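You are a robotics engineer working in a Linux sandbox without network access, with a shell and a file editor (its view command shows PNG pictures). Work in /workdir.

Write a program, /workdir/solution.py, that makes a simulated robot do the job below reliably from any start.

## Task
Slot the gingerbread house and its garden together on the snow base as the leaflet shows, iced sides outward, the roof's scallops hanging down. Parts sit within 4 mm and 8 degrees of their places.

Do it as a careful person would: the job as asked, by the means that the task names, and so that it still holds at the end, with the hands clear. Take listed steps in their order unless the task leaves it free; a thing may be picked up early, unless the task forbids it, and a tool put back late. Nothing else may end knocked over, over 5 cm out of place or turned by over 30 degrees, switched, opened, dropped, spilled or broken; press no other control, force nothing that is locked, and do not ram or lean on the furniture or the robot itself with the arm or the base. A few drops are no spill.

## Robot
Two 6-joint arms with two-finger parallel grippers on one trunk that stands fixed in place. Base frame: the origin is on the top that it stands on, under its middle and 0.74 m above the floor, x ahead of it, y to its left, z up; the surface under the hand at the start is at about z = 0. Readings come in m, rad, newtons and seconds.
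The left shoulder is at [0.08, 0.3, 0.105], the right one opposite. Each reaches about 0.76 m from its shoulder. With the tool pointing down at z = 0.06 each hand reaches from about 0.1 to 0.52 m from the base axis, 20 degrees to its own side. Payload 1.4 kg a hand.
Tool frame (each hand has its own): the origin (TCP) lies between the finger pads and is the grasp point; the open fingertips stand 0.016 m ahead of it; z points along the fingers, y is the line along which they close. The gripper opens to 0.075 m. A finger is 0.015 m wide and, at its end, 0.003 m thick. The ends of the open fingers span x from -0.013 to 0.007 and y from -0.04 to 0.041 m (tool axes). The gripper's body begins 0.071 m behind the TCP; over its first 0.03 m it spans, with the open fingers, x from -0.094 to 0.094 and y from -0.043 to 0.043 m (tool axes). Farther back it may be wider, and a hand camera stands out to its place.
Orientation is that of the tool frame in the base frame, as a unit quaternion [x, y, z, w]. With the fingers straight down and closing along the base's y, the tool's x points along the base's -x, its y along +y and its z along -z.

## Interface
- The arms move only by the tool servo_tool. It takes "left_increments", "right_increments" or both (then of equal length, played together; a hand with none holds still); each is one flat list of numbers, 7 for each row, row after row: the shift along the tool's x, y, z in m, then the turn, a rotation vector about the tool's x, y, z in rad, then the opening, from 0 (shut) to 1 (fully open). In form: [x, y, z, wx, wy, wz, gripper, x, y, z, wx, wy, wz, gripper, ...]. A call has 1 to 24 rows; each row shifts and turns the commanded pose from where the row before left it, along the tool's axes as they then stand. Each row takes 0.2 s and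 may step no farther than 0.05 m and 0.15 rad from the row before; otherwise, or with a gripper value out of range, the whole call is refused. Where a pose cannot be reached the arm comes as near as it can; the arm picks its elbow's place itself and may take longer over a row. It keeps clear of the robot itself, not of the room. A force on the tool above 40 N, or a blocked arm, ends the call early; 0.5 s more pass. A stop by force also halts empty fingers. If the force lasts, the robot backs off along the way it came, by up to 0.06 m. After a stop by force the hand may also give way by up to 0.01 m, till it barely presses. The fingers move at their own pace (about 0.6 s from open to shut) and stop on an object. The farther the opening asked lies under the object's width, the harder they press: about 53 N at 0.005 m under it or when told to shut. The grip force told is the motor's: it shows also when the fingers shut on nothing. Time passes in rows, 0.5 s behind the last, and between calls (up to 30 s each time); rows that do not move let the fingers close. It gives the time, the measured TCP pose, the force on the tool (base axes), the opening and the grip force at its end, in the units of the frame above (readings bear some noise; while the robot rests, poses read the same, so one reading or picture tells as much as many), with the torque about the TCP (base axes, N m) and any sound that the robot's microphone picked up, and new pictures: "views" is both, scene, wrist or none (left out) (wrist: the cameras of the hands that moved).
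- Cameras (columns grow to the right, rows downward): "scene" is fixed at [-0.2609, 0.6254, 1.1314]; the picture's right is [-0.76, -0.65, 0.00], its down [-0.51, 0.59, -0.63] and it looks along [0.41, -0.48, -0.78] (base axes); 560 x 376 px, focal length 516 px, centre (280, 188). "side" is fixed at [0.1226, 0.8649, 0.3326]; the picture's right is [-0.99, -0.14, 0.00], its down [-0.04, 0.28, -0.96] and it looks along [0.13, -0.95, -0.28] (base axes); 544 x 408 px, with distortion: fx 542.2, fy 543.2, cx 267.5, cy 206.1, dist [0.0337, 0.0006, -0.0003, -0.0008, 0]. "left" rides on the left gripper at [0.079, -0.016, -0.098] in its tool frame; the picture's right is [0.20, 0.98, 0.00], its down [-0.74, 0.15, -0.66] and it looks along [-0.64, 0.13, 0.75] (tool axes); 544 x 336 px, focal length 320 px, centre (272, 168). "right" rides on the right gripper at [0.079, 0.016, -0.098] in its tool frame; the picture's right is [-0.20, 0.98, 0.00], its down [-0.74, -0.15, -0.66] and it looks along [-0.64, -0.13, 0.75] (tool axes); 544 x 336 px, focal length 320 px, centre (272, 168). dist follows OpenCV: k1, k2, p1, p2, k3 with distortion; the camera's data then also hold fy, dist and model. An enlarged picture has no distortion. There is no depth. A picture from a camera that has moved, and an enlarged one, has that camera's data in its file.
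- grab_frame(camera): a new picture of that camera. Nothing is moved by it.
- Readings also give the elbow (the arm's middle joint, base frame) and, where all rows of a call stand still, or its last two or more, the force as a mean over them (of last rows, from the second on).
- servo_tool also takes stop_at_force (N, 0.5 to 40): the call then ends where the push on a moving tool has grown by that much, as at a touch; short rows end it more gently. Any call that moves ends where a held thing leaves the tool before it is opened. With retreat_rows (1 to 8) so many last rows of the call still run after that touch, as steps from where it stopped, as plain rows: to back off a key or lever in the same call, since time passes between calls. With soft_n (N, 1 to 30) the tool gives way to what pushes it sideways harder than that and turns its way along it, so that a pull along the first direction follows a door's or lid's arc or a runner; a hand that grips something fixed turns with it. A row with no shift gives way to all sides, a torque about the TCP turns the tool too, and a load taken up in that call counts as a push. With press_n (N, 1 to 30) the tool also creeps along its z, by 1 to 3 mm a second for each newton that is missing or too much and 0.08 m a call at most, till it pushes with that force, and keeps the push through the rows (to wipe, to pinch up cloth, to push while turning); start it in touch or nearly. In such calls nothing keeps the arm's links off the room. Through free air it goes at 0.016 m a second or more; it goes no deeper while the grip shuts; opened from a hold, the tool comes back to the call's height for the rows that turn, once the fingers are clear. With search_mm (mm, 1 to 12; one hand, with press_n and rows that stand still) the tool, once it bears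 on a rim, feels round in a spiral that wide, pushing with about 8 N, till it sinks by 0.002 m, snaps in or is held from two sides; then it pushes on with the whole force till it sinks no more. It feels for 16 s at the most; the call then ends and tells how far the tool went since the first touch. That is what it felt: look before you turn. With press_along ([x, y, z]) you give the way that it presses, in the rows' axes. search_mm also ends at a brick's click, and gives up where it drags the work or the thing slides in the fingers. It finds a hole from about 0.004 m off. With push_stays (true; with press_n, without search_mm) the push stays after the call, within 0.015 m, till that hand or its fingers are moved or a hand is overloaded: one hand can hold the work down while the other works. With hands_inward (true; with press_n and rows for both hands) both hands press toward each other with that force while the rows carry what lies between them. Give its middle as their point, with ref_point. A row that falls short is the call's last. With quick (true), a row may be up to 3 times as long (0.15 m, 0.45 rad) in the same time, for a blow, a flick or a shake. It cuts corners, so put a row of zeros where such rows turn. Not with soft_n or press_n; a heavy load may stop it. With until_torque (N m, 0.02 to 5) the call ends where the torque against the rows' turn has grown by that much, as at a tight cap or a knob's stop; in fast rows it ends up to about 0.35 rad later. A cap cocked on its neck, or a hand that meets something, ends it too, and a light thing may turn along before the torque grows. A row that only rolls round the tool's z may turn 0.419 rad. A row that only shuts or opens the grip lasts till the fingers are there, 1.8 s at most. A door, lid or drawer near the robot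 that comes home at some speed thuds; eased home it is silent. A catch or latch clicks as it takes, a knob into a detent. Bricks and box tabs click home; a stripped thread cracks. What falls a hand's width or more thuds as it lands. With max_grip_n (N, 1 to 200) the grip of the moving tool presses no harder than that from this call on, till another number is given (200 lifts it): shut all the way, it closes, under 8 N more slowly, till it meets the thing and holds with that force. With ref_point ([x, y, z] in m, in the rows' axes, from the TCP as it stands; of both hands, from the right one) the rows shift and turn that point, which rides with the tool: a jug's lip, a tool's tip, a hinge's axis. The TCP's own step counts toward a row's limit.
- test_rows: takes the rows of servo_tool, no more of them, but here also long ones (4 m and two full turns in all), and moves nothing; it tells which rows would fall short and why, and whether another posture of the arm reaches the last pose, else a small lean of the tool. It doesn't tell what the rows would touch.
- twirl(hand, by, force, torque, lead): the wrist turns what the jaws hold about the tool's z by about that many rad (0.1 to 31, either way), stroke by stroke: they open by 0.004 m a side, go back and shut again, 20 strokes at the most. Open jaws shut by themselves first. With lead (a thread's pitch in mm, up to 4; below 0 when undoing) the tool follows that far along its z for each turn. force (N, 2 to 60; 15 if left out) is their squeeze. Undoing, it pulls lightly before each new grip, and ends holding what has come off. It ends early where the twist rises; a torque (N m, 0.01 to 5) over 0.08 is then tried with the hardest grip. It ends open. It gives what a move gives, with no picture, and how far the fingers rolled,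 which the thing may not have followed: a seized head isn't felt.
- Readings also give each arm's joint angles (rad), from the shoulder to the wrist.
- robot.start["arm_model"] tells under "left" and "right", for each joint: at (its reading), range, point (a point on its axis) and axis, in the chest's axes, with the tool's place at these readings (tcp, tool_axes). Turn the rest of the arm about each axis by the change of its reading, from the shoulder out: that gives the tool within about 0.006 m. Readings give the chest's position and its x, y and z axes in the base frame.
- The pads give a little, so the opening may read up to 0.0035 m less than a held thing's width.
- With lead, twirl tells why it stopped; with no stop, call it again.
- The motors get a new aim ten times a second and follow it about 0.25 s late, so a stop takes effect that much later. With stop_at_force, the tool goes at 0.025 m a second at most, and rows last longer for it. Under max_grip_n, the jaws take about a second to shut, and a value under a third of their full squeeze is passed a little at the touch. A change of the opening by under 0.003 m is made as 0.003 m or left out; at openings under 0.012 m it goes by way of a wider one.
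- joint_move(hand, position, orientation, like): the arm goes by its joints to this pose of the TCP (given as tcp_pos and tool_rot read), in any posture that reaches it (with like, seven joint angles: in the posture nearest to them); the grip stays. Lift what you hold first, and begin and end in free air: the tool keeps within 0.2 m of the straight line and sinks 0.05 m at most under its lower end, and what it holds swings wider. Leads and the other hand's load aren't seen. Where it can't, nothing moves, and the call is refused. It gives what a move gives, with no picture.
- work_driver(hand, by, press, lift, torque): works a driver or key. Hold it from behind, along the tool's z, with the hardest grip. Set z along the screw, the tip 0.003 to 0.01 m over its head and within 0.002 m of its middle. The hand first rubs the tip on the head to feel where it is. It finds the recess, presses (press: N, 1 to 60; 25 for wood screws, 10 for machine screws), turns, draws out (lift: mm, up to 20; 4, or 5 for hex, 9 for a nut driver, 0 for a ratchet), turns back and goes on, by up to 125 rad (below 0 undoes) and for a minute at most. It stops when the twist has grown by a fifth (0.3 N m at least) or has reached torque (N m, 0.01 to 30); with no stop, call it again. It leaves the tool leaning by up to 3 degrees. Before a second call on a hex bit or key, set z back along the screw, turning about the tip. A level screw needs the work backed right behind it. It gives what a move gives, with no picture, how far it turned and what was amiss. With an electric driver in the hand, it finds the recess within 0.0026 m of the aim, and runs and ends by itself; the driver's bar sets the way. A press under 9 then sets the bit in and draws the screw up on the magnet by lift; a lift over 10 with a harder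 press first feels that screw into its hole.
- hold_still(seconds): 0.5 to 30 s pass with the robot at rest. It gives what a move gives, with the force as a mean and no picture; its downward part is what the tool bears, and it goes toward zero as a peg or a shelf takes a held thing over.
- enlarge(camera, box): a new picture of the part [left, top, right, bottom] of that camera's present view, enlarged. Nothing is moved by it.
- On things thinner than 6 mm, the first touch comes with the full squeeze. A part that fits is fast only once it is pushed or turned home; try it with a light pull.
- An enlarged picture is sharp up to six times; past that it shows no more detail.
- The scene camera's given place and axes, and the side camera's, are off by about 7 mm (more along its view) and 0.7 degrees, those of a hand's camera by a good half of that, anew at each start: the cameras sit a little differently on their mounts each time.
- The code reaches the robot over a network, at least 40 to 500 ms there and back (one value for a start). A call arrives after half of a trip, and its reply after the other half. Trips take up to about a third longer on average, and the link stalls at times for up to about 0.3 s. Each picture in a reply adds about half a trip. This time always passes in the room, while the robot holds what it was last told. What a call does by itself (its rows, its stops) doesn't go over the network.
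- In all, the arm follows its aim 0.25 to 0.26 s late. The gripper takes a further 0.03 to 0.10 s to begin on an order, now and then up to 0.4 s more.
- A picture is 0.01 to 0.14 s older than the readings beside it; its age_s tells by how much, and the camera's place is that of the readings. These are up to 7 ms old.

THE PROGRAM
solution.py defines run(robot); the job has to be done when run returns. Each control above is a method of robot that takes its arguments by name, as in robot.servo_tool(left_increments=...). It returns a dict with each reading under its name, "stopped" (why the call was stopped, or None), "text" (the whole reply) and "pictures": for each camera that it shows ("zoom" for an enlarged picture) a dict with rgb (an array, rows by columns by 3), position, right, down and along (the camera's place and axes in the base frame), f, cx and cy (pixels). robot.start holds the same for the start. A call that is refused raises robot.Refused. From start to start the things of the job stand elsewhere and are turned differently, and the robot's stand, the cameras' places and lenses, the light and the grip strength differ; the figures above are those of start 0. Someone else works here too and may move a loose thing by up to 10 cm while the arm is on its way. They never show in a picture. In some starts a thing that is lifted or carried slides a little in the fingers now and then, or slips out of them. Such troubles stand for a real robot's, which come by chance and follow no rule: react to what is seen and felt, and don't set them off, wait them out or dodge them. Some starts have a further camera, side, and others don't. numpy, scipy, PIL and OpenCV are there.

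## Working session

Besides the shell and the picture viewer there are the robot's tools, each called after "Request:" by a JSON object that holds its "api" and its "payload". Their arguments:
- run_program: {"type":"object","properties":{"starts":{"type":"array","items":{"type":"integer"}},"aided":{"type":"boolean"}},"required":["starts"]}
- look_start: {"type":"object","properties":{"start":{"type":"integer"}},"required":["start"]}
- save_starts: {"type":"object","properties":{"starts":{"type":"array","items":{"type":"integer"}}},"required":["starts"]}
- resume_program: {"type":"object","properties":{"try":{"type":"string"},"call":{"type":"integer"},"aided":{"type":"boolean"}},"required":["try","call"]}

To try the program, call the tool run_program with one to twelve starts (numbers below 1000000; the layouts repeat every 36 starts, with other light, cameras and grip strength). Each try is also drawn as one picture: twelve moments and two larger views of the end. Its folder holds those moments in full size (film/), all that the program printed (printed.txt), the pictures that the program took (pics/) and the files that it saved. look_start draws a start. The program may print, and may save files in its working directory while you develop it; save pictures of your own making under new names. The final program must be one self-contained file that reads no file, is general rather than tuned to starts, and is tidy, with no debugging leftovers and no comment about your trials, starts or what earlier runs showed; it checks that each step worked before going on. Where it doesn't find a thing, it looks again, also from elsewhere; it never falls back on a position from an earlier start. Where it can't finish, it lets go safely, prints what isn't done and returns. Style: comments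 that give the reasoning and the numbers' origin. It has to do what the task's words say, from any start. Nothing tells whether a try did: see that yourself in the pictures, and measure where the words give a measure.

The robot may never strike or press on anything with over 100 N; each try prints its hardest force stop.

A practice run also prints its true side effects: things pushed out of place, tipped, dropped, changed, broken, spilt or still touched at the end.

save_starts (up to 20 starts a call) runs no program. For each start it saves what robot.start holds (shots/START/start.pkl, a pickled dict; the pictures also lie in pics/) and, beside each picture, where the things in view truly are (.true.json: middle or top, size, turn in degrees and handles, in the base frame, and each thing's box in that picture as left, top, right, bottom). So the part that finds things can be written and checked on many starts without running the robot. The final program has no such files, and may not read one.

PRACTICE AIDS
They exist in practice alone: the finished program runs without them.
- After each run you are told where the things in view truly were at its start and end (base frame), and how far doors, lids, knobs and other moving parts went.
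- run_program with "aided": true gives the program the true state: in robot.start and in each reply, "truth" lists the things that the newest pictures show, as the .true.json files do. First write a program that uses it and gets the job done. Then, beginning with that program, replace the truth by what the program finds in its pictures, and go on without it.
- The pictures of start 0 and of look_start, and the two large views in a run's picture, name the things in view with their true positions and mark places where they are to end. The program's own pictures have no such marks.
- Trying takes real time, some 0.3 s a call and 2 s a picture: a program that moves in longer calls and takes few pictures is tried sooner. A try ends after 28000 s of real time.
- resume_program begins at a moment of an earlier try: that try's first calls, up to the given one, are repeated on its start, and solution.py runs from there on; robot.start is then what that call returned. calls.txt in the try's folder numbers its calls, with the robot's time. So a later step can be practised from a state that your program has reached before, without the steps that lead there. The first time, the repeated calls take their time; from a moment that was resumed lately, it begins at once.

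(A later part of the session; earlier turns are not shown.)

```bash
cd /workdir/dev; cat arm.py plan.py
```

```text
from model import *
#--
# ---------------------------------------------------------------------------------------------------------------
# The robot's body, as balls (x, y, z, radius in mm) that were sized from its outline in pictures.
# ---------------------------------------------------------------------------------------------------------------
LINK_BALLS = np.array([(0, 0, 0, -60, 55), (0, 10, 0, 0, 55)] + [(1, 0, 0, z, 45) for z in (50, 105, 160, 215)]
                      + [(2, 0, 0, 0, 58), (2, 45, 0, 50, 52)] + [(2, x, 0, 60, 42) for x in (100, 150, 200)]
                      + [(3, 0, 0, 0, 48), (3, 35, 0, -30, 45), (3, 68, 0, -74, 44), (4, 0, 0, 0, 44)])


def gripper_balls(hand, opening):
    """The gripper in the tool's frame. The fingers are points on their skin, no farther apart than a part is thick."""
    balls = [(x, y, -83, 25) for x in (-78, -45, -12) for y in (-23, 0, 23)] + [(-44, 0, -135, 36), (-82, 0, -106, 19)]
    balls += [(89, -18 * SIDE[hand], -107, 25)] + [(x, -0.2 * x * SIDE[hand], x / 5 - 130, 14) for x in (0, 20, 40, 60)]
    for z in (16, 11, 5, -2, -10, -19, -29, -40, -52, -64):
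        x0, x1, y0, y1 = (np.interp(z, FINGER[:, 0], FINGER[:, k]) for k in range(1, 5))
        for x in np.linspace(x0, x1, int((x1 - x0) / 13) + 2):
            for y in (y0, np.interp(x, (x0, x1), (0.6 * y1, y1))):
                balls += [(x, side * (y + opening * 500), z, 0) for side in (1, -1)]
    return np.array(balls, float) / 1000


def gripper_shape(opening):
    """What the gripper hides in a picture."""
    shape = Shape().box(-97, 10, -50, 50, -100, -64, 'unknown').box(-75, -13, -31, 31, -165, -100, 'unknown')
    for side, finger_shape in FINGERS.items():
        for quad in finger_shape.quads:
            shape.face(quad * 1000 + (0, side * opening * 500, 0), 'unknown')
    return shape.done()


LINK_SHAPES = {1: Shape().box(-35, 35, -38, 38, -40, 290, 'unknown').done(),
               2: Shape().box(-40, 250, -35, 35, 0, 95, 'unknown').done(),
               3: Shape().box(-38, 90, -38, 38, -105, 38, 'unknown').done(),
               6: Shape().box(82, 108, -30, 30, -130, -104, 'unknown').box(-15, 85, -18, 18, -135, -115, 'unknown').done()}


class Stopped(Exception):
    """A move or a step did not go as planned."""


class NoWay(Stopped):
    """A move was not begun, since there is no room for it."""


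class Arm:
    """Moves one arm by its joints and knows where its tool truly is.

    The readings miss the true pose by several degrees. Offsets of the joints, their flex under the arm's weight, their
    play, and offsets of the base and the tool explain that to about 0.4 mm; every picture refines these numbers."""

    # A joint comes to rest this far (rad) short of its command, give or take 0.003.
    FRICTION = np.array([7.5, 20, 14, 13, 11, 11]) / 1000
    PLAY = 0.003
    # Rows: joint offset (rad), flex (rad per N m), play (rad), base, tool, and the tool's rest in this posture (m, rad).
    GUESS = np.array([[0] * 6, [0, 0.7, 0, 6, 15, 0], [-3, -0.6, -0.4, -0.6, -1, -0.7], [0] * 6, [0] * 6, [0] * 6]) / 1000
    DOUBT = np.array([[20, 25, 25, 50, 50, 35], [0, 1, 1, 5, 12, 0], [1, 0.5, 0.5, 0.5, 0.8, 0.8],
                      [12, 12, 5, 15, 15, 15], [1, 1, 1, 6, 6, 6], [0.5, 0.5, 0.5, 2.5, 2.5, 2.5]]) / 1000
    SCATTER = np.diag([0.0003] * 3 + [0.0013] * 3) ** 2
    # Link, mass (kg) and its place: rough figures, since flex is learnt per N m of them.
    MASSES = ((1, 1.3, (0, 0, 0.132)), (2, 1.0, (0.12, 0, 0.05)), (3, 0.85, (0, 0, -0.06)), (5, 0.75, (-0.005, 0, -0.07)))

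    def __init__(self, robot, hand):
        self.robot, self.hand, self.stand = robot, hand, np.eye(4)
        self.errors, self.covariance = self.GUESS.copy(), np.diag(self.DOUBT.ravel() ** 2)
        self.eye, self.lens = camera_mount(hand), robot.start['pictures'][hand]
        self.heading, self.play = np.zeros(6), np.zeros(6)
        self.grip, self.q, self.partner = 1.0, None, None
        self.held = self.seat = None  # the part in the hand, and its pose in the tool's frame
        self.read(robot.start)
        self.command, self.order, self.run_up = self.measured, self.q, np.array([0, 0, 0, 12, 24, 17]) / 1000
        self.body = Thing(hand, gripper_shape(self.opening), self.tool(), rough=True)

    def read(self, reply):
        """The joint angles are told in steps of 0.1 degrees; the places of tool and elbow (0.1 mm) refine them."""
        hand = self.hand
        q = np.delete(reply[hand + '_joint angles'], 2)
        self.measured = pose(Rot.from_quat(reply[hand + '_tool_rot']).as_matrix(), reply[hand + '_tcp_pos'])
        frames = links(hand, q)
        axes, origins = joint_axes(hand, frames), frames[:, :3, 3]
        J = np.vstack([np.cross(axes, origins[6] - origins[:6]).T * 8, axes.T,
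                       np.cross(axes, origins[2] - origins[:6]).T * (8, 8, 0, 0, 0, 0), np.eye(6)])
        miss = np.r_[(self.measured[:3, 3] - origins[6]) * 8, twist(self.measured @ inv(frames[6]))[3:],
                     (reply[hand + '_elbow'] - origins[2]) * 8, np.zeros(6)]
        q = q + np.linalg.lstsq(J, miss, rcond=None)[0]
        if self.q is not None:
            self.play = np.clip(self.play + (q - self.q) / self.PLAY, -1, 1)
        self.q, self.opening, self.force = q, reply[hand + '_opening'], np.array(reply[hand + '_wrist_force'])
        self.squeeze = reply[hand + '_finger_force']

    def weight_torques(self, q):
        frames = links(self.hand, q)
        axes, torques = joint_axes(self.hand, frames), np.zeros(6)
        for link, mass, place in self.MASSES:
            lever = move(frames[link], place) - frames[:link + 1, :3, 3]
            torques[:link + 1] += 9.81 * mass * (axes[:link + 1, 1] * lever[:, 0] - axes[:link + 1, 0] * lever[:, 1])
        return torques

    def frames(self, q):
        """The true frames of joints and tool in the kit's frame, good enough for planning."""
        offset, flex, play, base, tool, local = self.errors
        frames = self.stand @ screw(base) @ links(self.hand, q + offset + flex * self.weight_torques(self.q))
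        frames[..., 6, :, :] = frames[..., 6, :, :] @ screw(tool + local)
        return frames

    def tool(self, errors=None):
        """The tool's true pose now."""
        offset, flex, play, base, tool, local = self.errors if errors is None else errors
        true = self.q + offset + flex * self.weight_torques(self.q) + play * self.play
        return self.stand @ screw(base) @ links(self.hand, true)[6] @ screw(tool + local)

    def joints(self, T):
        """The readings at which the tool is truly at T, leaving the play aside."""
        offset, flex, play, base, tool, local = self.errors
        q = inverse_kinematics(self.hand, inv(self.stand @ screw(base)) @ T @ inv(screw(tool + local))) - offset
        return q - flex * self.weight_torques(q if q.ndim == 1 and np.isfinite(q).all() else self.q)

    def withdrawn(self, T, distance):
        """The tool drawn straight back from T. Where the wrist would near its stop, the tool leans outward as it goes."""
        T = T @ shift(np.multiply.outer(distance, (0, 0, -1)))
        q = self.joints(T)
        lean = 0.75 * np.clip(np.nan_to_num(q[..., 3], nan=np.pi) - HIGH[3] + 0.2, 0, 0.4)
        azimuth = turn(2, -SIDE[self.hand] * q[..., 0])
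        return about(T[..., :3, 3], azimuth @ turn(1, -lean) @ inv(azimuth)) @ T

    def doubt(self):
        """The covariance of the tool's pose, and how that pose depends on the errors."""
        back = inv(self.tool())
        H = np.array([twist(back @ self.tool(self.errors + step.reshape(6, 6))) for step in np.eye(36) * 1e-5]).T / 1e-5
        return H @ self.covariance @ H.T + self.SCATTER, H

    def learn(self, T, covariance):
        """Takes in the tool's pose as a fit found it, which began from tool() and doubt()."""
        before, H = self.doubt()
        gain = self.covariance @ H.T @ np.linalg.inv(before)
        self.errors = self.errors + (gain @ twist(inv(self.tool()) @ T)).reshape(6, 6)
        self.covariance = self.covariance - gain @ (before - covariance) @ gain.T

    def forget(self):
        """What was left over in the last posture tells nothing of the next; the rest may have drifted a little."""
        self.errors[5] = self.covariance[30:] = self.covariance[:, 30:] = 0
        self.covariance += np.diag((self.DOUBT * np.c_[[0.004] * 5 + [1]]).ravel() ** 2)

    def balls(self, q, opening):
        """Middles and radii of the balls that make up the arm at these joint angles."""
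        frames, gripper = self.frames(q), gripper_balls(self.hand, opening)
        frame = frames[..., LINK_BALLS[:, 0], :, :]
        arm = (frame[..., :3, :3] @ LINK_BALLS[:, 1:4, None])[..., 0] / 1000 + frame[..., :3, 3]
        return np.concatenate([arm, move(frames[..., 6, :, :], gripper[:, :3])], -2), np.r_[LINK_BALLS[:, 4] / 1000, gripper[:, 3]]

    def load(self):
        """Points on what the hand holds, in the tool's frame."""
        return move(self.seat, SKINS[self.held.name]) if self.held else None

    def send(self, commands):
        """Plays commanded joint angles, one a row. The robot rounds increments to 4 places, so that is done here too."""
        if np.isnan(commands).any():
            raise NoWay('out of reach')
        rows = []
        for q in commands:
            target = links(self.hand, np.clip(q, LOW + 0.01, HIGH - 0.01))[6]
            step = twist(inv(self.command) @ target)
            for T in between(self.command, target, int(max(np.linalg.norm(step[:3]) / 0.048, np.linalg.norm(step[3:]) / 0.145)) + 1):
                row = twist(inv(self.command) @ T).round(4)
                self.command = self.command @ screw(row)
                rows.append([*row, self.grip])
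        self.order = np.array(commands[-1])
        return self.play_rows(rows)

    def play_rows(self, rows):
        for k in range(0, len(rows), 24):
            reply = self.robot.servo_tool(**{self.hand + '_increments': np.ravel(rows[k:k + 24]).tolist()})
            self.read(reply)
            self.partner.read(reply)
            if reply['stopped'] or 'out of reach' in reply['text']:
                self.command, self.order = self.measured, self.q
                raise Stopped(reply['stopped'] or 'out of reach')
        return reply

    def follow(self, path):
        """Leads the joints along a path, each command ahead of its joint by the friction."""
        commands, last = [], self.q
        if np.abs(path[-1] - last).max() > 0.25:
            self.forget()
        for q in path:
            self.heading = np.where(np.abs(q - last) > 0.0003, np.sign(q - last), self.heading)
            self.play = np.clip(self.play + (q - last) / self.PLAY, -1, 1)
            commands.append(q + self.FRICTION * self.heading)
            last = q
        self.q = last
        return self.send(commands)

    def slide(self, T, step=0.004):
        """Moves the tool on a straight line, by about `step` a row."""
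        way = twist(inv(self.tool()) @ T)
        count = int(max(np.linalg.norm(way[:3]), 0.15 * np.linalg.norm(way[3:])) / step) + 1
        return self.trace(between(self.tool(), T, count))

    def trace(self, poses):
        path = np.array([self.joints(T) for T in poses])
        if slack(path).min() < 0:
            raise NoWay('out of reach')
        way = np.diff(np.vstack([self.q + self.errors[2] * self.play, path]), axis=0)
        play, steps = self.play, []
        for q, step in zip(path, way):
            play = np.where(np.abs(step) > 0.0015, np.sign(step), play)
            steps.append(q - self.errors[2] * play)
        return self.follow(steps)

    def settle(self, T, point, within=0.001, tries=6):
        """Nudges the joints till `point` (in the tool's frame) and the tool's axes are where T puts them.
        A joint that is right is left slack; one that sticks gets a little more each time."""
        extra = np.zeros(6)
        for k in range(tries + 1):
            miss = twist(inv(self.tool() @ shift(point)) @ T @ shift(point))
            error = self.joints(T) - self.q - self.errors[2] * self.play
            if k == tries or (np.linalg.norm(miss[:3]) < within and np.linalg.norm(miss[3:]) < 8 * within):
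                return miss
            way = np.sign(error) * (np.abs(error) > 0.0012)
            before = self.q
            self.send([self.q + (error - self.errors[2] * (way - self.play) + way * (self.FRICTION - 0.001 + extra)) * np.abs(way)])
            extra = np.where((way * (self.q - before) < 0.6 * np.abs(error)) & (way != 0), extra + 0.002, 0)

    def wrist_plan(self, T, points):
        """For `points` (in the tool's frame) to come where T puts them: the turns of the shoulder and the three wrist
        joints, how far each of those moves the points sideways, and the sideways miss if only the shoulder turns."""
        frames, now = self.frames(self.q), move(self.tool(), points)
        J = np.cross(joint_axes(self.hand, frames)[:, None], now - frames[:6, None, :3, 3])[[1, 3, 4, 5]]
        miss = move(T, points) - now
        A, b = (np.concatenate([x[..., :2].reshape(*x.shape[:-2], -1), 5 * x[..., 2].mean(-1)[..., None]], -1) for x in (J, miss))
        turns = np.linalg.solve(A @ A.T + 1e-4 * np.eye(4), A @ b)
        left = (miss - J[0] * miss[:, 2].mean() / J[0, :, 2].mean())[:, :2]
        return turns, np.abs(turns) * np.linalg.norm(J[..., :2], axis=2).max(1), np.linalg.norm(left, axis=1).max()

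    def align(self, T, points, within, tries=10):
        """Aims the points at their places below. A joint can't take a small step, as it jumps once it breaks free.
        So the wrist joints that are off are drawn back and run up to their mark anew, while all others keep still."""
        for _ in range(tries):
            turns, effects, miss = self.wrist_plan(T, points)
            if miss < within:
                return
            joints = 3 + np.nonzero(effects[1:] >= min(0.6 * within, effects[1:].max()))[0]
            marks = (self.q + self.errors[2] * (self.play - 1))[joints] + turns[joints - 2]
            rows = np.tile(self.order, (5, 1))
            rows[:, joints] = marks + np.outer((0, 0, 1, 1, 0), self.run_up[joints]) - np.outer((1, 1, 0, 0, 0), 0.032)
            self.send(rows)
            self.play[joints] = 1
            self.run_up[joints] = np.clip(self.run_up[joints] + 0.4 * (marks - self.q[joints]), 0.005, 0.03)

    def dip(self, depth, point):
        """Lowers a point of the tool (raises it, for a depth below 0) by the shoulder alone, which leaves the aim as it is."""
        frames = self.frames(self.q)
        lever = -np.cross(joint_axes(self.hand, frames)[1], move(frames[6], point) - frames[1, :3, 3])[2]
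        rows = np.tile(self.order, (6, 1))
        rows[:, 1] = self.q[1] + (0.021 if depth > 0 else -0.027) + depth / lever * np.linspace(-0.25, 1, 6)
        self.send(rows)

    def relax(self):
        return self.send([self.q])

    def open_to(self, width):
        self.grip = min(1.0, width / 0.075)
        return self.send([self.q] * 3)

    def pinch(self, width, squeeze):
        """Closes to about `squeeze` under a thing's width and returns the force; the full grip would break gingerbread.
        The fingers act as a spring of 5 N a mm. They go by whole mm from where they are (by 2 mm at the narrow end), and
        squeeze fully if they stall short of what is asked. So a second row eases the order, too little to move them."""
        start, wanted = self.opening * 1000, (width - squeeze) * 1000
        if wanted < 12:
            aim = 2 * start + 2 * round(wanted / 2 - start)
            asked = (aim + 0.5, min(aim + 1.35, width * 1000 + 0.3))
        else:
            aim = start + round(wanted - start)
            asked = (aim, aim + 1.3)
        self.grip = asked[1] / 75
        # A row that stands still would wait for the fingers.
        self.play_rows([[0, 0, step, 0, 0, 0, mm / 75] for step, mm in zip((0.0002, -0.0002), asked)])
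        return self.squeeze
from arm import *
from scipy.sparse.csgraph import dijkstra
from scipy.spatial.distance import cdist
#--
# ---------------------------------------------------------------------------------------------------------------
# Planning: clearances, routes and grasps.
# ---------------------------------------------------------------------------------------------------------------
RANDOM = np.random.default_rng(0)  # shared, so that a second try goes another way
LEEWAY = 0.014  # the open fingers are this much wider than what they are to take
LEVERS = np.array([0.42, 0.42, 0.38, 0.28, 0.22, 0.13])  # about how far (m) the hand's outermost bits go per rad


class Balls:
    """An arm that stands still, as an obstacle for the other."""

    def __init__(self, middles, radii):
        self.middles, self.radii = middles, radii
        self.corners = np.vstack([middles - radii[:, None], middles + radii[:, None]])

    def distance(self, points, within):
        result = np.full(len(points), np.inf)
        large = self.radii > 0.02
        for group in (large, ~large):
            middles, radii = self.middles[group], self.radii[group]
            rows = (np.maximum(middles.min(0) - points, points - middles.max(0)).max(1) < within + radii.max()).nonzero()[0]
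            for chunk in np.array_split(rows, len(rows) // 20000 + 1):
                result[chunk] = np.minimum(result[chunk], (cdist(points[chunk], middles) - radii).min(1, initial=np.inf))
        return result


def gaps(points, radii, things, most=0.02):
    """The least gap, up to `most`, between the things and each set of balls (the last two axes of `points`)."""
    flat, radii = points.reshape(-1, 3), np.broadcast_to(radii, points.shape[:-1]).ravel()
    within, gap = radii + most, np.full(len(flat), float(most))
    lows, highs = (flat - within[:, None]).T.copy(), (flat + within[:, None]).T.copy()
    for thing in things:
        box = move(thing.T, thing.shape.corners)
        near = ((lows < box.max(0)[:, None]) & (highs > box.min(0)[:, None])).all(0).nonzero()[0]
        if len(near):
            gap[near] = np.minimum(gap[near], thing.shape.distance(move(inv(thing.T), flat[near]), within[near]) - radii[near])
    return gap.reshape(points.shape[:-1]).min(-1)


def clearance(arm, q, opening, things, load=None, most=0.02):
    """The least gap for each row of joint angles. `load`: points in the tool's frame that ride along."""
    if not len(q):
        return np.zeros(0)
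    points, radii = arm.balls(q, opening)
    if load is not None:
        points, radii = np.concatenate([points, move(arm.frames(q)[:, 6], load)], 1), np.r_[radii, np.zeros(len(load))]
    # The first five balls are the arm's own foot and upper arm, which the hand may swing into.
    hand = np.r_[len(LINK_BALLS):len(LINK_BALLS) + 16, len(LINK_BALLS) + 16:len(radii):5]
    own = np.linalg.norm(points[:, hand, None] - points[:, None, :5], axis=3) - radii[hand, None] - radii[:5]
    return np.minimum(gaps(points[:, 2:], radii[2:], things, most), own.min((1, 2)))


def span(a, b):
    return np.linalg.norm((b - a) * LEVERS, axis=-1)


def route(arm, goal, things, load, margin=0.012):
    """Corners of a short free way in joint space, or None. Edges of a random map are tested only when they are wanted."""
    def gap(q):
        return clearance(arm, q, arm.opening, things, load, margin + 0.001)
    ends = np.array([arm.q, goal])
    end_gaps = gap(ends)
    end_gaps -= 0.001 + 0.25 * np.abs(end_gaps)
    # Most ways go up, across and down, so the map begins with the ends raised by the shoulder.
    raised = (ends[:, None] - np.outer((0.07, 0.15, 0.25, 0.4), (0, 1, 0, 0, 0, 0))).reshape(-1, 6)
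    for count in (0, 100, 600):
        nodes = ends[0] + RANDOM.uniform(-0.1, 1.1, (count, 1)) * (ends[1] - ends[0])
        nodes += RANDOM.standard_normal((count, 6)) * RANDOM.uniform(0.02, 0.16, (count, 1)) / np.maximum(LEVERS, 0.25)
        nodes[:, 1] -= RANDOM.uniform(0, 0.3, count)
        nodes = np.vstack([raised, nodes])
        nodes = nodes[slack(nodes) > 0.06]
        nodes = np.vstack([ends, nodes[gap(nodes) > margin]])
        cost = span(nodes[:, None], nodes) + 0.03
        free = np.zeros(cost.shape, bool)
        for _ in range(80 + count // 2):
            length, previous = dijkstra(cost, indices=0, return_predecessors=True)
            if np.isinf(length[1]):
                break
            way = [1]
            while way[0]:
                way.insert(0, previous[way[0]])
            for i, j in zip(way, way[1:]):
                if not free[i, j]:
                    q = np.linspace(nodes[i], nodes[j], int(cost[i, j] / 0.009))
                    # An end may be tighter than the margin; the way has to widen from there.
                    wanted = np.minimum(margin, (end_gaps + 0.06 * span(q[:, None], ends)).min(1))
                    if (gap(q) < wanted).any():
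                        cost[i, j] = cost[j, i] = np.inf
                        break
                    free[i, j] = free[j, i] = True
            else:
                return nodes[way]
    return None


class Grasps:
    """All ways to hold a kind of part. `poses[k, c]` is the tool in the part's frame for grasp c, turned by the part's
    k-th symmetry. `cost` favours a grip over the part's middle, where a push from below doesn't swivel it."""

    def __init__(self, kind):
        shape = SHAPES[kind]
        self.symmetries = turn(2, np.arange(0, 2 * np.pi - 0.01, 2 * np.pi / dict(stick=24, gumdrop=24, chimney=4, ridge=2).get(kind, 1)))
        across_x, across_z = turn(2, np.pi / 2), turn(0, np.pi / 2)
        # A pinch: its middle (mm), a turn that brings y to its direction, its width, how far (mm) ahead of the TCP, a cost.
        if kind == 'stick':
            pinches = [((0, 0, z), np.eye(4), 10, ahead, abs(z - 42) / 60) for z in (26, 34, 42, 50) for ahead in (6, 12)]
        elif kind == 'gumdrop':
            pinches = [((0, 0, z), np.eye(4), 18, ahead, 0.0) for z in (9, 12) for ahead in (9, 13)]
        elif kind == 'chimney':
            pinches = [((0, 0, z), np.eye(4), 20, ahead, 0.0) for z in (14, 20, 26) for ahead in (7, 12)]
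        elif kind == 'ridge':
            pinches = [((x, 0, 4), np.eye(4), 36, ahead, abs(x) / 40 + (ahead > 9) / 3) for x in range(-60, 61, 10) for ahead in (8, 13)]
            pinches += [((x, y, 4), across_z, 8, 11, 2 + abs(x) / 40) for x in (-67, 67) for y in (-10, 0, 10)]
        else:
            grid = np.stack(np.meshgrid(np.arange(-66, 67, 6), np.arange(6, 118, 6)), -1).reshape(-1, 2)
            inside = -outside(shape.solids[0][0] * 1000, grid)
            pinches = [((0, -u, v), across_x, 7, 7, abs(u) / 30 + max(0, 9 - deep) / 4)
                       for (u, v), deep in zip(grid, inside) if deep > 4.9]
        rolls = (turn(1, np.radians(np.arange(0, 360, 15)))[:, None] @ turn(2, np.array([0, np.pi]))).reshape(-1, 4, 4)
        poses = np.concatenate([shift(np.array(p) / 1000) @ axis @ rolls @ shift(0, 0, -ahead / 1000) for p, axis, _, ahead, _ in pinches])
        width, ahead, cost = (np.repeat([pinch[k] for pinch in pinches], len(rolls)) for k in (2, 3, 4))
        # How far the part reaches back between the fingers: the hand has to back off that much to come free.
        back = -move(inv(poses), SKINS[kind])
        depth = np.where((back[..., 0] > -0.012) & (back[..., 0] < 0.03 + np.maximum(back[..., 2], 0)), back[..., 2], -1).max(1)
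        keep = (depth < 0.05) & (back[..., 2].max(1) < 0.075)
        self.poses, self.width, self.back = self.symmetries[:, None] @ poses[keep], width[keep] / 1000, depth[keep] + 0.026
        self.cost = cost[keep] + np.maximum(depth[keep] - 0.015, 0) * 25
        self.opening = self.width + LEEWAY


def grasp_costs(arm, tools, back, opening, rise, things, strict=True):
    """What it costs this arm to take or leave a part at each pose of its tool (inf: it can't). The part is to go
    straight up by `rise`, and the open hand straight back. A plan is `strict`, to leave room for an uneven grip."""
    there, withdrawn, risen = q = arm.joints(np.array([tools, arm.withdrawn(tools, back), shift(0, 0, rise) @ tools]))
    room = slack(q).min(0)
    cost = np.where(room > (0.05 if strict else 0.02), 8 * np.maximum(0.2 - room, 0) + 0.4 * (1 + tools[..., 2, 2]), np.inf)
    for width in np.unique(opening):
        for step, shut in ((there, 0), (there, LEEWAY), (withdrawn, 0), ((there + withdrawn) / 2, 0), (risen, LEEWAY)):
            rows = np.isfinite(cost) & (opening == width)
            gap = clearance(arm, step[rows], width - shut, things, most=0.008)
            cost[rows] += np.where(gap > (0.001 if strict else 0), (0.008 - gap) ** 2 * 25000, np.inf)
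    # Nothing should stand between the hand camera and the fingers.
    rows = np.isfinite(cost)
    sight = move(tools[rows], np.outer(np.arange(0.1, 0.8, 0.04), arm.eye[:3, 3]))
    cost[rows] += gaps(sight, np.zeros(1), things, most=0.003) < 0.002
    return cost
```

```bash
cd /workdir/dev; cat kin.py model.py; cat /tmp/ed.py; cat lg.sh
```

```text
import cv2
import numpy as np
from scipy.spatial.transform import Rotation as Rot
#--
# ---------------------------------------------------------------------------------------------------------------
# Poses (4 x 4 matrices, also in stacks) and the arm's kinematics. The link lengths are those of arm_model.
# ---------------------------------------------------------------------------------------------------------------
SIDE = {'left': 1, 'right': -1}
DOWN = np.diag([-1.0, 1.0, -1.0, 1.0])  # the tool pointing down and closing along y
LOW = np.array([-2.583, -1.536, 0.035, -1.536, 0.035, -2.059])
HIGH = np.array([3.019, 2.059, 3.054, 1.536, 3.107, 2.059])
UPPER_ARM, FOREARM, WRIST, HAND = 0.264, np.array([0.245, 0, 0.06]), 0.074, np.array([-0.044, 0, -0.1663])


def shift(x, y=None, z=None):
    p = np.asarray(x if y is None else (x, y, z), float)
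    T = np.tile(np.eye(4), p.shape[:-1] + (1, 1))
    T[..., :3, 3] = p
    return T


def turn(axis, angle):
    """A turn about x (0), y (1) or z (2)."""
    T = np.tile(np.eye(4), np.shape(angle) + (1, 1))
    i, j = (axis + 1) % 3, (axis + 2) % 3
    T[..., i, i] = T[..., j, j] = np.cos(angle)
    T[..., j, i] = np.sin(angle)
    T[..., i, j] = -T[..., j, i]
    return T


def pose(R, p=(0, 0, 0)):
    T = shift(p)
    T[:3, :3] = R
    return T


def inv(T):
    out = np.array(T)
    out[..., :3, :3] = np.swapaxes(T[..., :3, :3], -1, -2)
    out[..., :3, 3:] = -out[..., :3, :3] @ T[..., :3, 3:]
    return out


def move(T, points):
    moved = np.asarray(points, float) @ np.swapaxes(T[..., :3, :3], -1, -2)
    return moved + (T[..., :3, 3] if np.ndim(points) == 1 else T[..., None, :3, 3])


def screw(v):
    """The pose for a shift v[:3] and a rotation vector v[3:]."""
    return pose(cv2.Rodrigues(np.array(v[3:], float))[0], v[:3])


def twist(T):
    return np.concatenate([T[:3, 3], Rot.from_matrix(T[:3, :3]).as_rotvec()])


def adjoint(T):
    R = T[:3, :3]
    return np.block([[R, np.cross(T[:3, 3], R.T).T], [np.zeros((3, 3)), R]])


def about(point, T):
    """The turn T, made about a point."""
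    return shift(point) @ T @ shift(-np.asarray(point))


def between(A, B, count):
    """Poses after A up to B, on a straight line and turning evenly."""
    step = twist(inv(A) @ B)
    return np.array([A @ screw(step * k / count) for k in range(1, count + 1)])


def links(hand, q):
    """The frames of the six joints and of the tool, in the robot's frame."""
    s, q = SIDE[hand], np.moveaxis(np.asarray(q, float), -1, 0)
    frames = [shift(0.06, 0.3 * s, 0.105) @ turn(2, -s * q[0])]
    for step in (shift(0.02, 0, 0) @ turn(1, q[1]), shift(0, 0, UPPER_ARM) @ turn(1, q[2] - np.pi / 2),
                 shift(FOREARM) @ turn(1, q[3] - np.pi / 2), shift(0, 0, -WRIST) @ turn(0, s * (q[4] - np.pi / 2)),
                 turn(2, s * q[5]), shift(HAND) @ DOWN):
        frames.append(frames[-1] @ step)
    return np.stack(frames, -3)


def joint_axes(hand, frames):
    s = SIDE[hand]
    return frames[range(6), :3, (2, 1, 1, 1, 0, 2)] * np.array([-s, 1, 1, 1, s, s])[:, None]


def inverse_kinematics(hand, T):
    """Joint angles for tool poses in the robot's frame, with the elbow up; nan where the arm is too short."""
    s, R = SIDE[hand], (T @ DOWN)[..., :3, :3]
    wrist = T[..., :3, 3] - R @ HAND - (0.06, 0.3 * s, 0.105)
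    azimuth = np.arctan2(wrist[..., 1], wrist[..., 0])
    M = turn(2, -azimuth)[..., :3, :3] @ R
    pitch, roll = np.arctan2(M[..., 0, 2], M[..., 2, 2]), np.arctan2(M[..., 1, 0], M[..., 1, 1])
    out = np.hypot(wrist[..., 0], wrist[..., 1]) - 0.02 + WRIST * np.sin(pitch)
    up = wrist[..., 2] + WRIST * np.cos(pitch)
    reach = np.hypot(out, up)
    cosine = (reach ** 2 + UPPER_ARM ** 2 - FOREARM @ FOREARM) / (2 * reach * UPPER_ARM)
    q2 = np.arctan2(out, up) - np.arccos(np.where(np.abs(cosine) <= 1, cosine, np.nan))
    q3 = np.arctan2(FOREARM[2], FOREARM[0]) + np.pi / 2 - q2 - np.arctan2(up - UPPER_ARM * np.cos(q2), out - UPPER_ARM * np.sin(q2))
    return np.stack([-s * azimuth, q2, q3, pitch + np.pi - q2 - q3,
                     np.pi / 2 - s * np.arcsin(np.clip(M[..., 1, 2], -1, 1)), s * roll], -1)


def slack(q):
    """How far the joints are from their nearest stop. A nearly straight elbow counts as one, as it is weak."""
    room = np.minimum((np.minimum(q - LOW, HIGH - q)).min(-1), q[..., 2] - 0.55)
    return np.nan_to_num(room, nan=-1.0)
from vision import *
#--
# ---------------------------------------------------------------------------------------------------------------
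# The kit. Sizes are in mm, measured in enlarged pictures. The kit's frame has z = 0 on the table, x toward the
# leaflet and y to the left. A flat part's frame has its origin in the middle of its foot, z up, the icing toward -x.
# ---------------------------------------------------------------------------------------------------------------
FRONT = np.array([[0, 0, -1.0], [-1, 0, 0], [0, 1, 0]])  # (right, up, out of the iced side) in a part's frame
HOUSE_X, HOUSE_Y, SNOW_Z, SLOT_Z, MAT_Z, RACK_Z = 395, 25, 27, 17, 9, 12
SLOPE, LUG, SHOULDER = 114.8, 62.1, 106.3  # a gable's slope is |u| + v = SLOPE, from the lug up to the shoulder


def at(x, y, z, yaw=0.0):
    return shift(np.array([x, y, z]) / 1000) @ turn(2, np.radians(yaw))


def plate(outline, *piping, colour='icing'):
    shape = Shape().prism([outline], -3.5, 3.5, 'ginger', FRONT, bevel=0.45)
    for points in piping:
        shape.line(np.array(points, float), 3.9, 2.0, colour, FRONT)
    return shape.done()


def gable(*piping):
    half = [(38.7, 0), (40.7, 2), (40.7, 32), (49.3, 32), (49.3, 2), (51.3, 0), (65, 0), (65, 45.3), (73.6, 54), (68.6, 59),
            (LUG, SLOPE - LUG), (SLOPE - SHOULDER, SHOULDER), (5, SHOULDER), (5, 115.5), (2.5, 118)]
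    wave = np.array([(9, 101), (14, 93.5), (20, 90), (25, 82.5), (30.5, 79.5), (35.5, 72), (41, 69), (46.5, 60.5), (52, 57.5)])
    return plate(mirrored(half), wave, wave * (-1, 1), *piping)


def ridge_strip():
    shape = Shape().prism([rect(-75, 75, -18, 18)] + [rect(x - 4.5, x + 4.5, -5.8, 5.8) for x in (-52, 52)], 0, 8, 'ginger')
    for x in (-31, 31):
        shape.prism([circle(x, 0, 12.3, 16), circle(x, 0, 9.7, 16)], 8, 14, 'icing')
    return shape.prism([rect(-13.5, 13.5, -13.5, 13.5), rect(-10.7, 10.7, -10.7, 10.7)], 8, 14, 'icing').done()


def snow_base():
    slots = [(x, HOUSE_Y + side * y, a, b) for side in (-1, 1)
             for x, y, a, b in ((HOUSE_X, 45, 70.8, 4.25), (288, 72, 4.25, 10.8), (238, 60, 4.25, 30.8), (302, 26, 5.75, 5.75))]
    holes = [circle(x, y, a) if a == b else rect(x - a, x + a, y - b, y + b) for x, y, a, b in slots]
    shape = Shape().prism([rect(220, 480, -85, 135)] + holes, MAT_Z, SNOW_Z, 'snow', inside='hollow')
    for x, y, a, b in slots:
        shape.face(np.c_[rect(x - a, x + a, y - b, y + b), np.full(4, SLOT_Z)], 'hollow')
        rim = rect(x - a - 2.0, x + a + 2.0, y - b - 2.0, y + b + 2.0)
        shape.line(np.vstack([rim, rim[:1]]), SNOW_Z + 0.1, 1.5, 'rim')
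    for k in range(5):
        shape.patch(circle(236 + 21 * k, HOUSE_Y - 4 * (-1) ** k, 8, 16), SNOW_Z + 0.25, 'dot')
    return shape.done()


# Racks: middle, half length, half length of the slot.
RACKS = ([(x, 250, 84, 76.7) for x in (240, 310, 390, 465)] + [(x, -200, 84, 76.7) for x in (400, 475)]
         + [(320, y, 38, 11.8) for y in (-155, -240)] + [(240, y, 38, 31.7) for y in (-155, -245)])


def board():
    shape = Shape().box(210, 500, -395, 445, 0, 8, 'wood').box(214, 496, -391, 441, 8, MAT_Z, 'mat')
    for x, y, length, slot in RACKS:
        hole = rect(x - 4.3, x + 4.3, y - slot, y + slot)
        shape.prism([rect(x - 12, x + 12, y - length, y + length), hole], MAT_Z, 21, 'wood')
        shape.face(np.c_[hole, np.full(4, RACK_Z)], 'wood')
    shape.prism([rect(367, 473, -359, -331)] + [circle(x, -345, 5.75) for x in (385, 455)], MAT_Z, 27, 'wood')
    for x in (260, 340):
        shape.box(x - 5, x + 5, 367, 417, MAT_Z, 19, 'wood')
    return shape.done()


SHAPES = dict(
    wall=plate(mirrored([(70, 0), (70, 70), (58.3, 70), (56.3, 68), (56.3, 40), (47.7, 40), (47.7, 68), (45.7, 70)]),
               *[[(u + d, 26), (u + d, 50)] for u in (-22, 22) for d in (-11, 0, 11)],
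               *[[(u - 11, v), (u + 11, v)] for u in (-22, 22) for v in (26, 38, 50)]),
    door=gable(np.vstack([[(16, 2)], circle(0, 36.4, 16, 9, 0, np.pi), [(-16, 2)]])),
    window=gable(circle(0, 50.5, 16, 17, 0, 2 * np.pi), [(-16, 50.5), (16, 50.5)], [(0, 34.5), (0, 66.5)]),
    roof=plate(rect(-75, 75, 0, 66), *[circle(u, 63.2 - 13.5 * row, 9.2, 5, np.pi, 2 * np.pi) for row in range(4)
                                       for u in np.arange(-54 - 9 * (row % 2), 64, 18)]),
    tree=plate(mirrored([(10, 0), (10, 17), (27, 17), (12, 37), (21, 37), (7, 55), (13.5, 55), (0, 76)]),
               [(0, 69), (-7, 58), (7, 49), (-14, 40), (12, 30), (-19, 20)], colour='green'),
    man=plate(mirrored([(10, 0), (10, 12), (16, 13), (18, 19), (11, 31), (11, 37), (22, 36), (25, 41), (22, 46), (5.5, 49),
                        *circle(0, 59, 10, 6, -0.9, np.pi / 2).round(2)]), [(-19, 36), (-19, 44)], [(19, 36), (19, 44)]),
    fence=plate(mirrored([(30, 0), (30, 30), (24, 36), (18, 30), (12, 36), (6, 30), (0, 36)]),
                *[[(u, 14), (u, 32)] for u in range(-24, 25, 12)]),
    ridge=ridge_strip(),
    stick=Shape().lathe([(3.8, 0), (5, 1.3), (5, 58.7), (3.8, 60)], 'icing').done(),
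    gumdrop=Shape().lathe([(7.5, 0), (8.9, 1.5), (8.9, 13.5), (6, 21)], 'red').done(),
    chimney=Shape().prism([rect(-9.9, 9.9, -9.9, 9.9)], 0, 31.7, 'cocoa').prism([rect(-9.9, 9.9, -9.9, 9.9)], 31.7, 36, 'icing', bevel=0.45).done(),
    base=snow_base(), board=board())
SKINS = {kind: SHAPES[kind].skin() for kind in SHAPES if kind not in ('base', 'board')}

RACKED = [('wall', at(240, 250, RACK_Z)), ('wall', at(310, 250, RACK_Z)), ('roof', at(390, 250, RACK_Z)),
          ('roof', at(465, 250, RACK_Z)), ('door', at(400, -200, RACK_Z)), ('window', at(475, -200, RACK_Z)),
          ('tree', at(320, -155, RACK_Z)), ('man', at(320, -240, RACK_Z)), ('fence', at(240, -155, RACK_Z)),
          ('fence', at(240, -245, RACK_Z)), ('ridge', at(300, 392, 19)), ('stick', at(385, -345, RACK_Z)),
          ('stick', at(455, -345, RACK_Z))]
SWEETS = ('gumdrop', 'gumdrop', 'chimney')  # these are strewn about

# A map of the table (m), and the height of the bare kit on it.
GRID = np.stack(np.meshgrid(np.arange(0.07, 0.58, 0.002), np.arange(-0.5, 0.53, 0.002), indexing='ij'), -1)
GROUND = np.max([(outside(loop, GRID.reshape(-1, 2)) < 0) * top for kind in ('base', 'board')
                 for loop, bottom, top, frame in SHAPES[kind].solids], 0).reshape(GRID.shape[:2])


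def grounded(poses, points):
    """The poses, each lowered or raised till these points of a part just touch the ground."""
    points = move(poses, points)
    cells = np.clip(np.rint((points[..., :2] - GRID[0, 0]) / 0.002).astype(int), 0, np.array(GROUND.shape) - 1)
    return shift(np.outer((GROUND[cells[..., 0], cells[..., 1]] - points[..., 2]).max(1), (0, 0, 1))) @ poses


def camera_mount(hand):
    """The hand camera's pose in the tool's frame, from the robot's data sheet."""
    s = SIDE[hand]
    axes = np.array([(0.2 * s, 0.98, 0), (-0.74, 0.15 * s, -0.66), (-0.64, 0.13 * s, 0.75)]).T
    return pose(Rot.from_matrix(axes).as_matrix(), (0.079, -0.016 * s, -0.098))


# A finger is a wedge, fitted to its outline in the hand camera. Rows: z, x from, x to, y from, y to (tool's frame).
FINGER = np.array([(-54, -78, 6.5, 3.2, 25.3), (-45, -61.4, 6.5, 2.9, 21.1), (-30, -45, 6.6, 1.8, 14.5), (-16, -32.1, 6.8, 0.8, 8.2),
                   (-4, -21, 6.6, 0, 5.6), (6, -11.9, 6.8, -0.3, 3.7), (14, -4, 6.6, -0.3, 2.3), (16, -3.5, 5.3, 0.3, 1.9)])


def finger(side):
    rings = [np.array([(x1, y0, z), (x1, y1, z), (x0, min(y0 + 3, y1), z), (x0, y0, z)])[::side] * (1, side, 1)
             for z, x0, x1, y0, y1 in FINGER]
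    return Shape().loft(rings, 'finger', -1).box(-97, 7, *sorted((side * 3.2, side * 26)), -70, -54, 'unknown', False).done()


FINGERS = {side: finger(side) for side in (1, -1)}

# What the arms must keep off: table, back wall, right wall, its foam panel, the cabinet, and the room that the leaflet
# may take (it leans back by 23 degrees or more and stands up to 50 mm to either side).
UPRIGHT = np.array([[1, 0, 0], [0, 0, -1], [0, 1, 0]])  # the frame of an outline in x and z
ROOM = (Shape().box(-50, 720, -505, 540, -100, 0, 'table').box(725, 900, -700, 900, 0, 900, 'unknown')
        .box(-200, 900, -700, -545, 0, 900, 'unknown').box(-200, 260, -700, -495, 0, 900, 'unknown')
        .box(290, 900, 580, 900, 0, 205, 'unknown')
        .prism([[(515, 0), (760, 0), (760, 290), (638, 290)]], -310, 240, 'unknown', UPRIGHT).done())
# The camera pole, in the robot's frame.
POLE = (Shape().box(-45, 45, -45, 45, 0, 70, 'unknown')
        .prism([[(-25, 0), (25, 0), (-42, 500), (-92, 500)]], -25, 25, 'unknown', UPRIGHT).done())
def sub(f,a,b):
    f='/workdir/dev/'+f
    s=open(f).read(); assert s.count(a)==1,(f,a,s.count(a)); open(f,'w').write(s.replace(a,b))
def between(f,a,b,new):
    f='/workdir/dev/'+f
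    s=open(f).read(); assert s.count(a)==1,(f,a,s.count(a)); i=s.index(a); j=s.index(b,i) if b else len(s)
    open(f,'w').write(s[:i]+new+s[j:])
#!/bin/bash
# usage: lg.sh rundir from to [extra grep -v pattern] -> condensed log between calls
awk -F'[][ ]' -v a=${2:-0} -v b=${3:-99999} '/^\[[0-9]/{n=$2} n>=a&&n<=b' /workdir/runs/$1*/log.txt | grep -v "^      \|\] fit\|CHECKP\|! next_leg\|> fill\|> deliver${4:+\|$4}" | sed -E 's/ +/ /g; s/\[ /[/g; s/ \]/]/g; s/ EMPTY//; s/^\[([0-9]+) [0-9]+\]/\1/' | cut -c1-150
```

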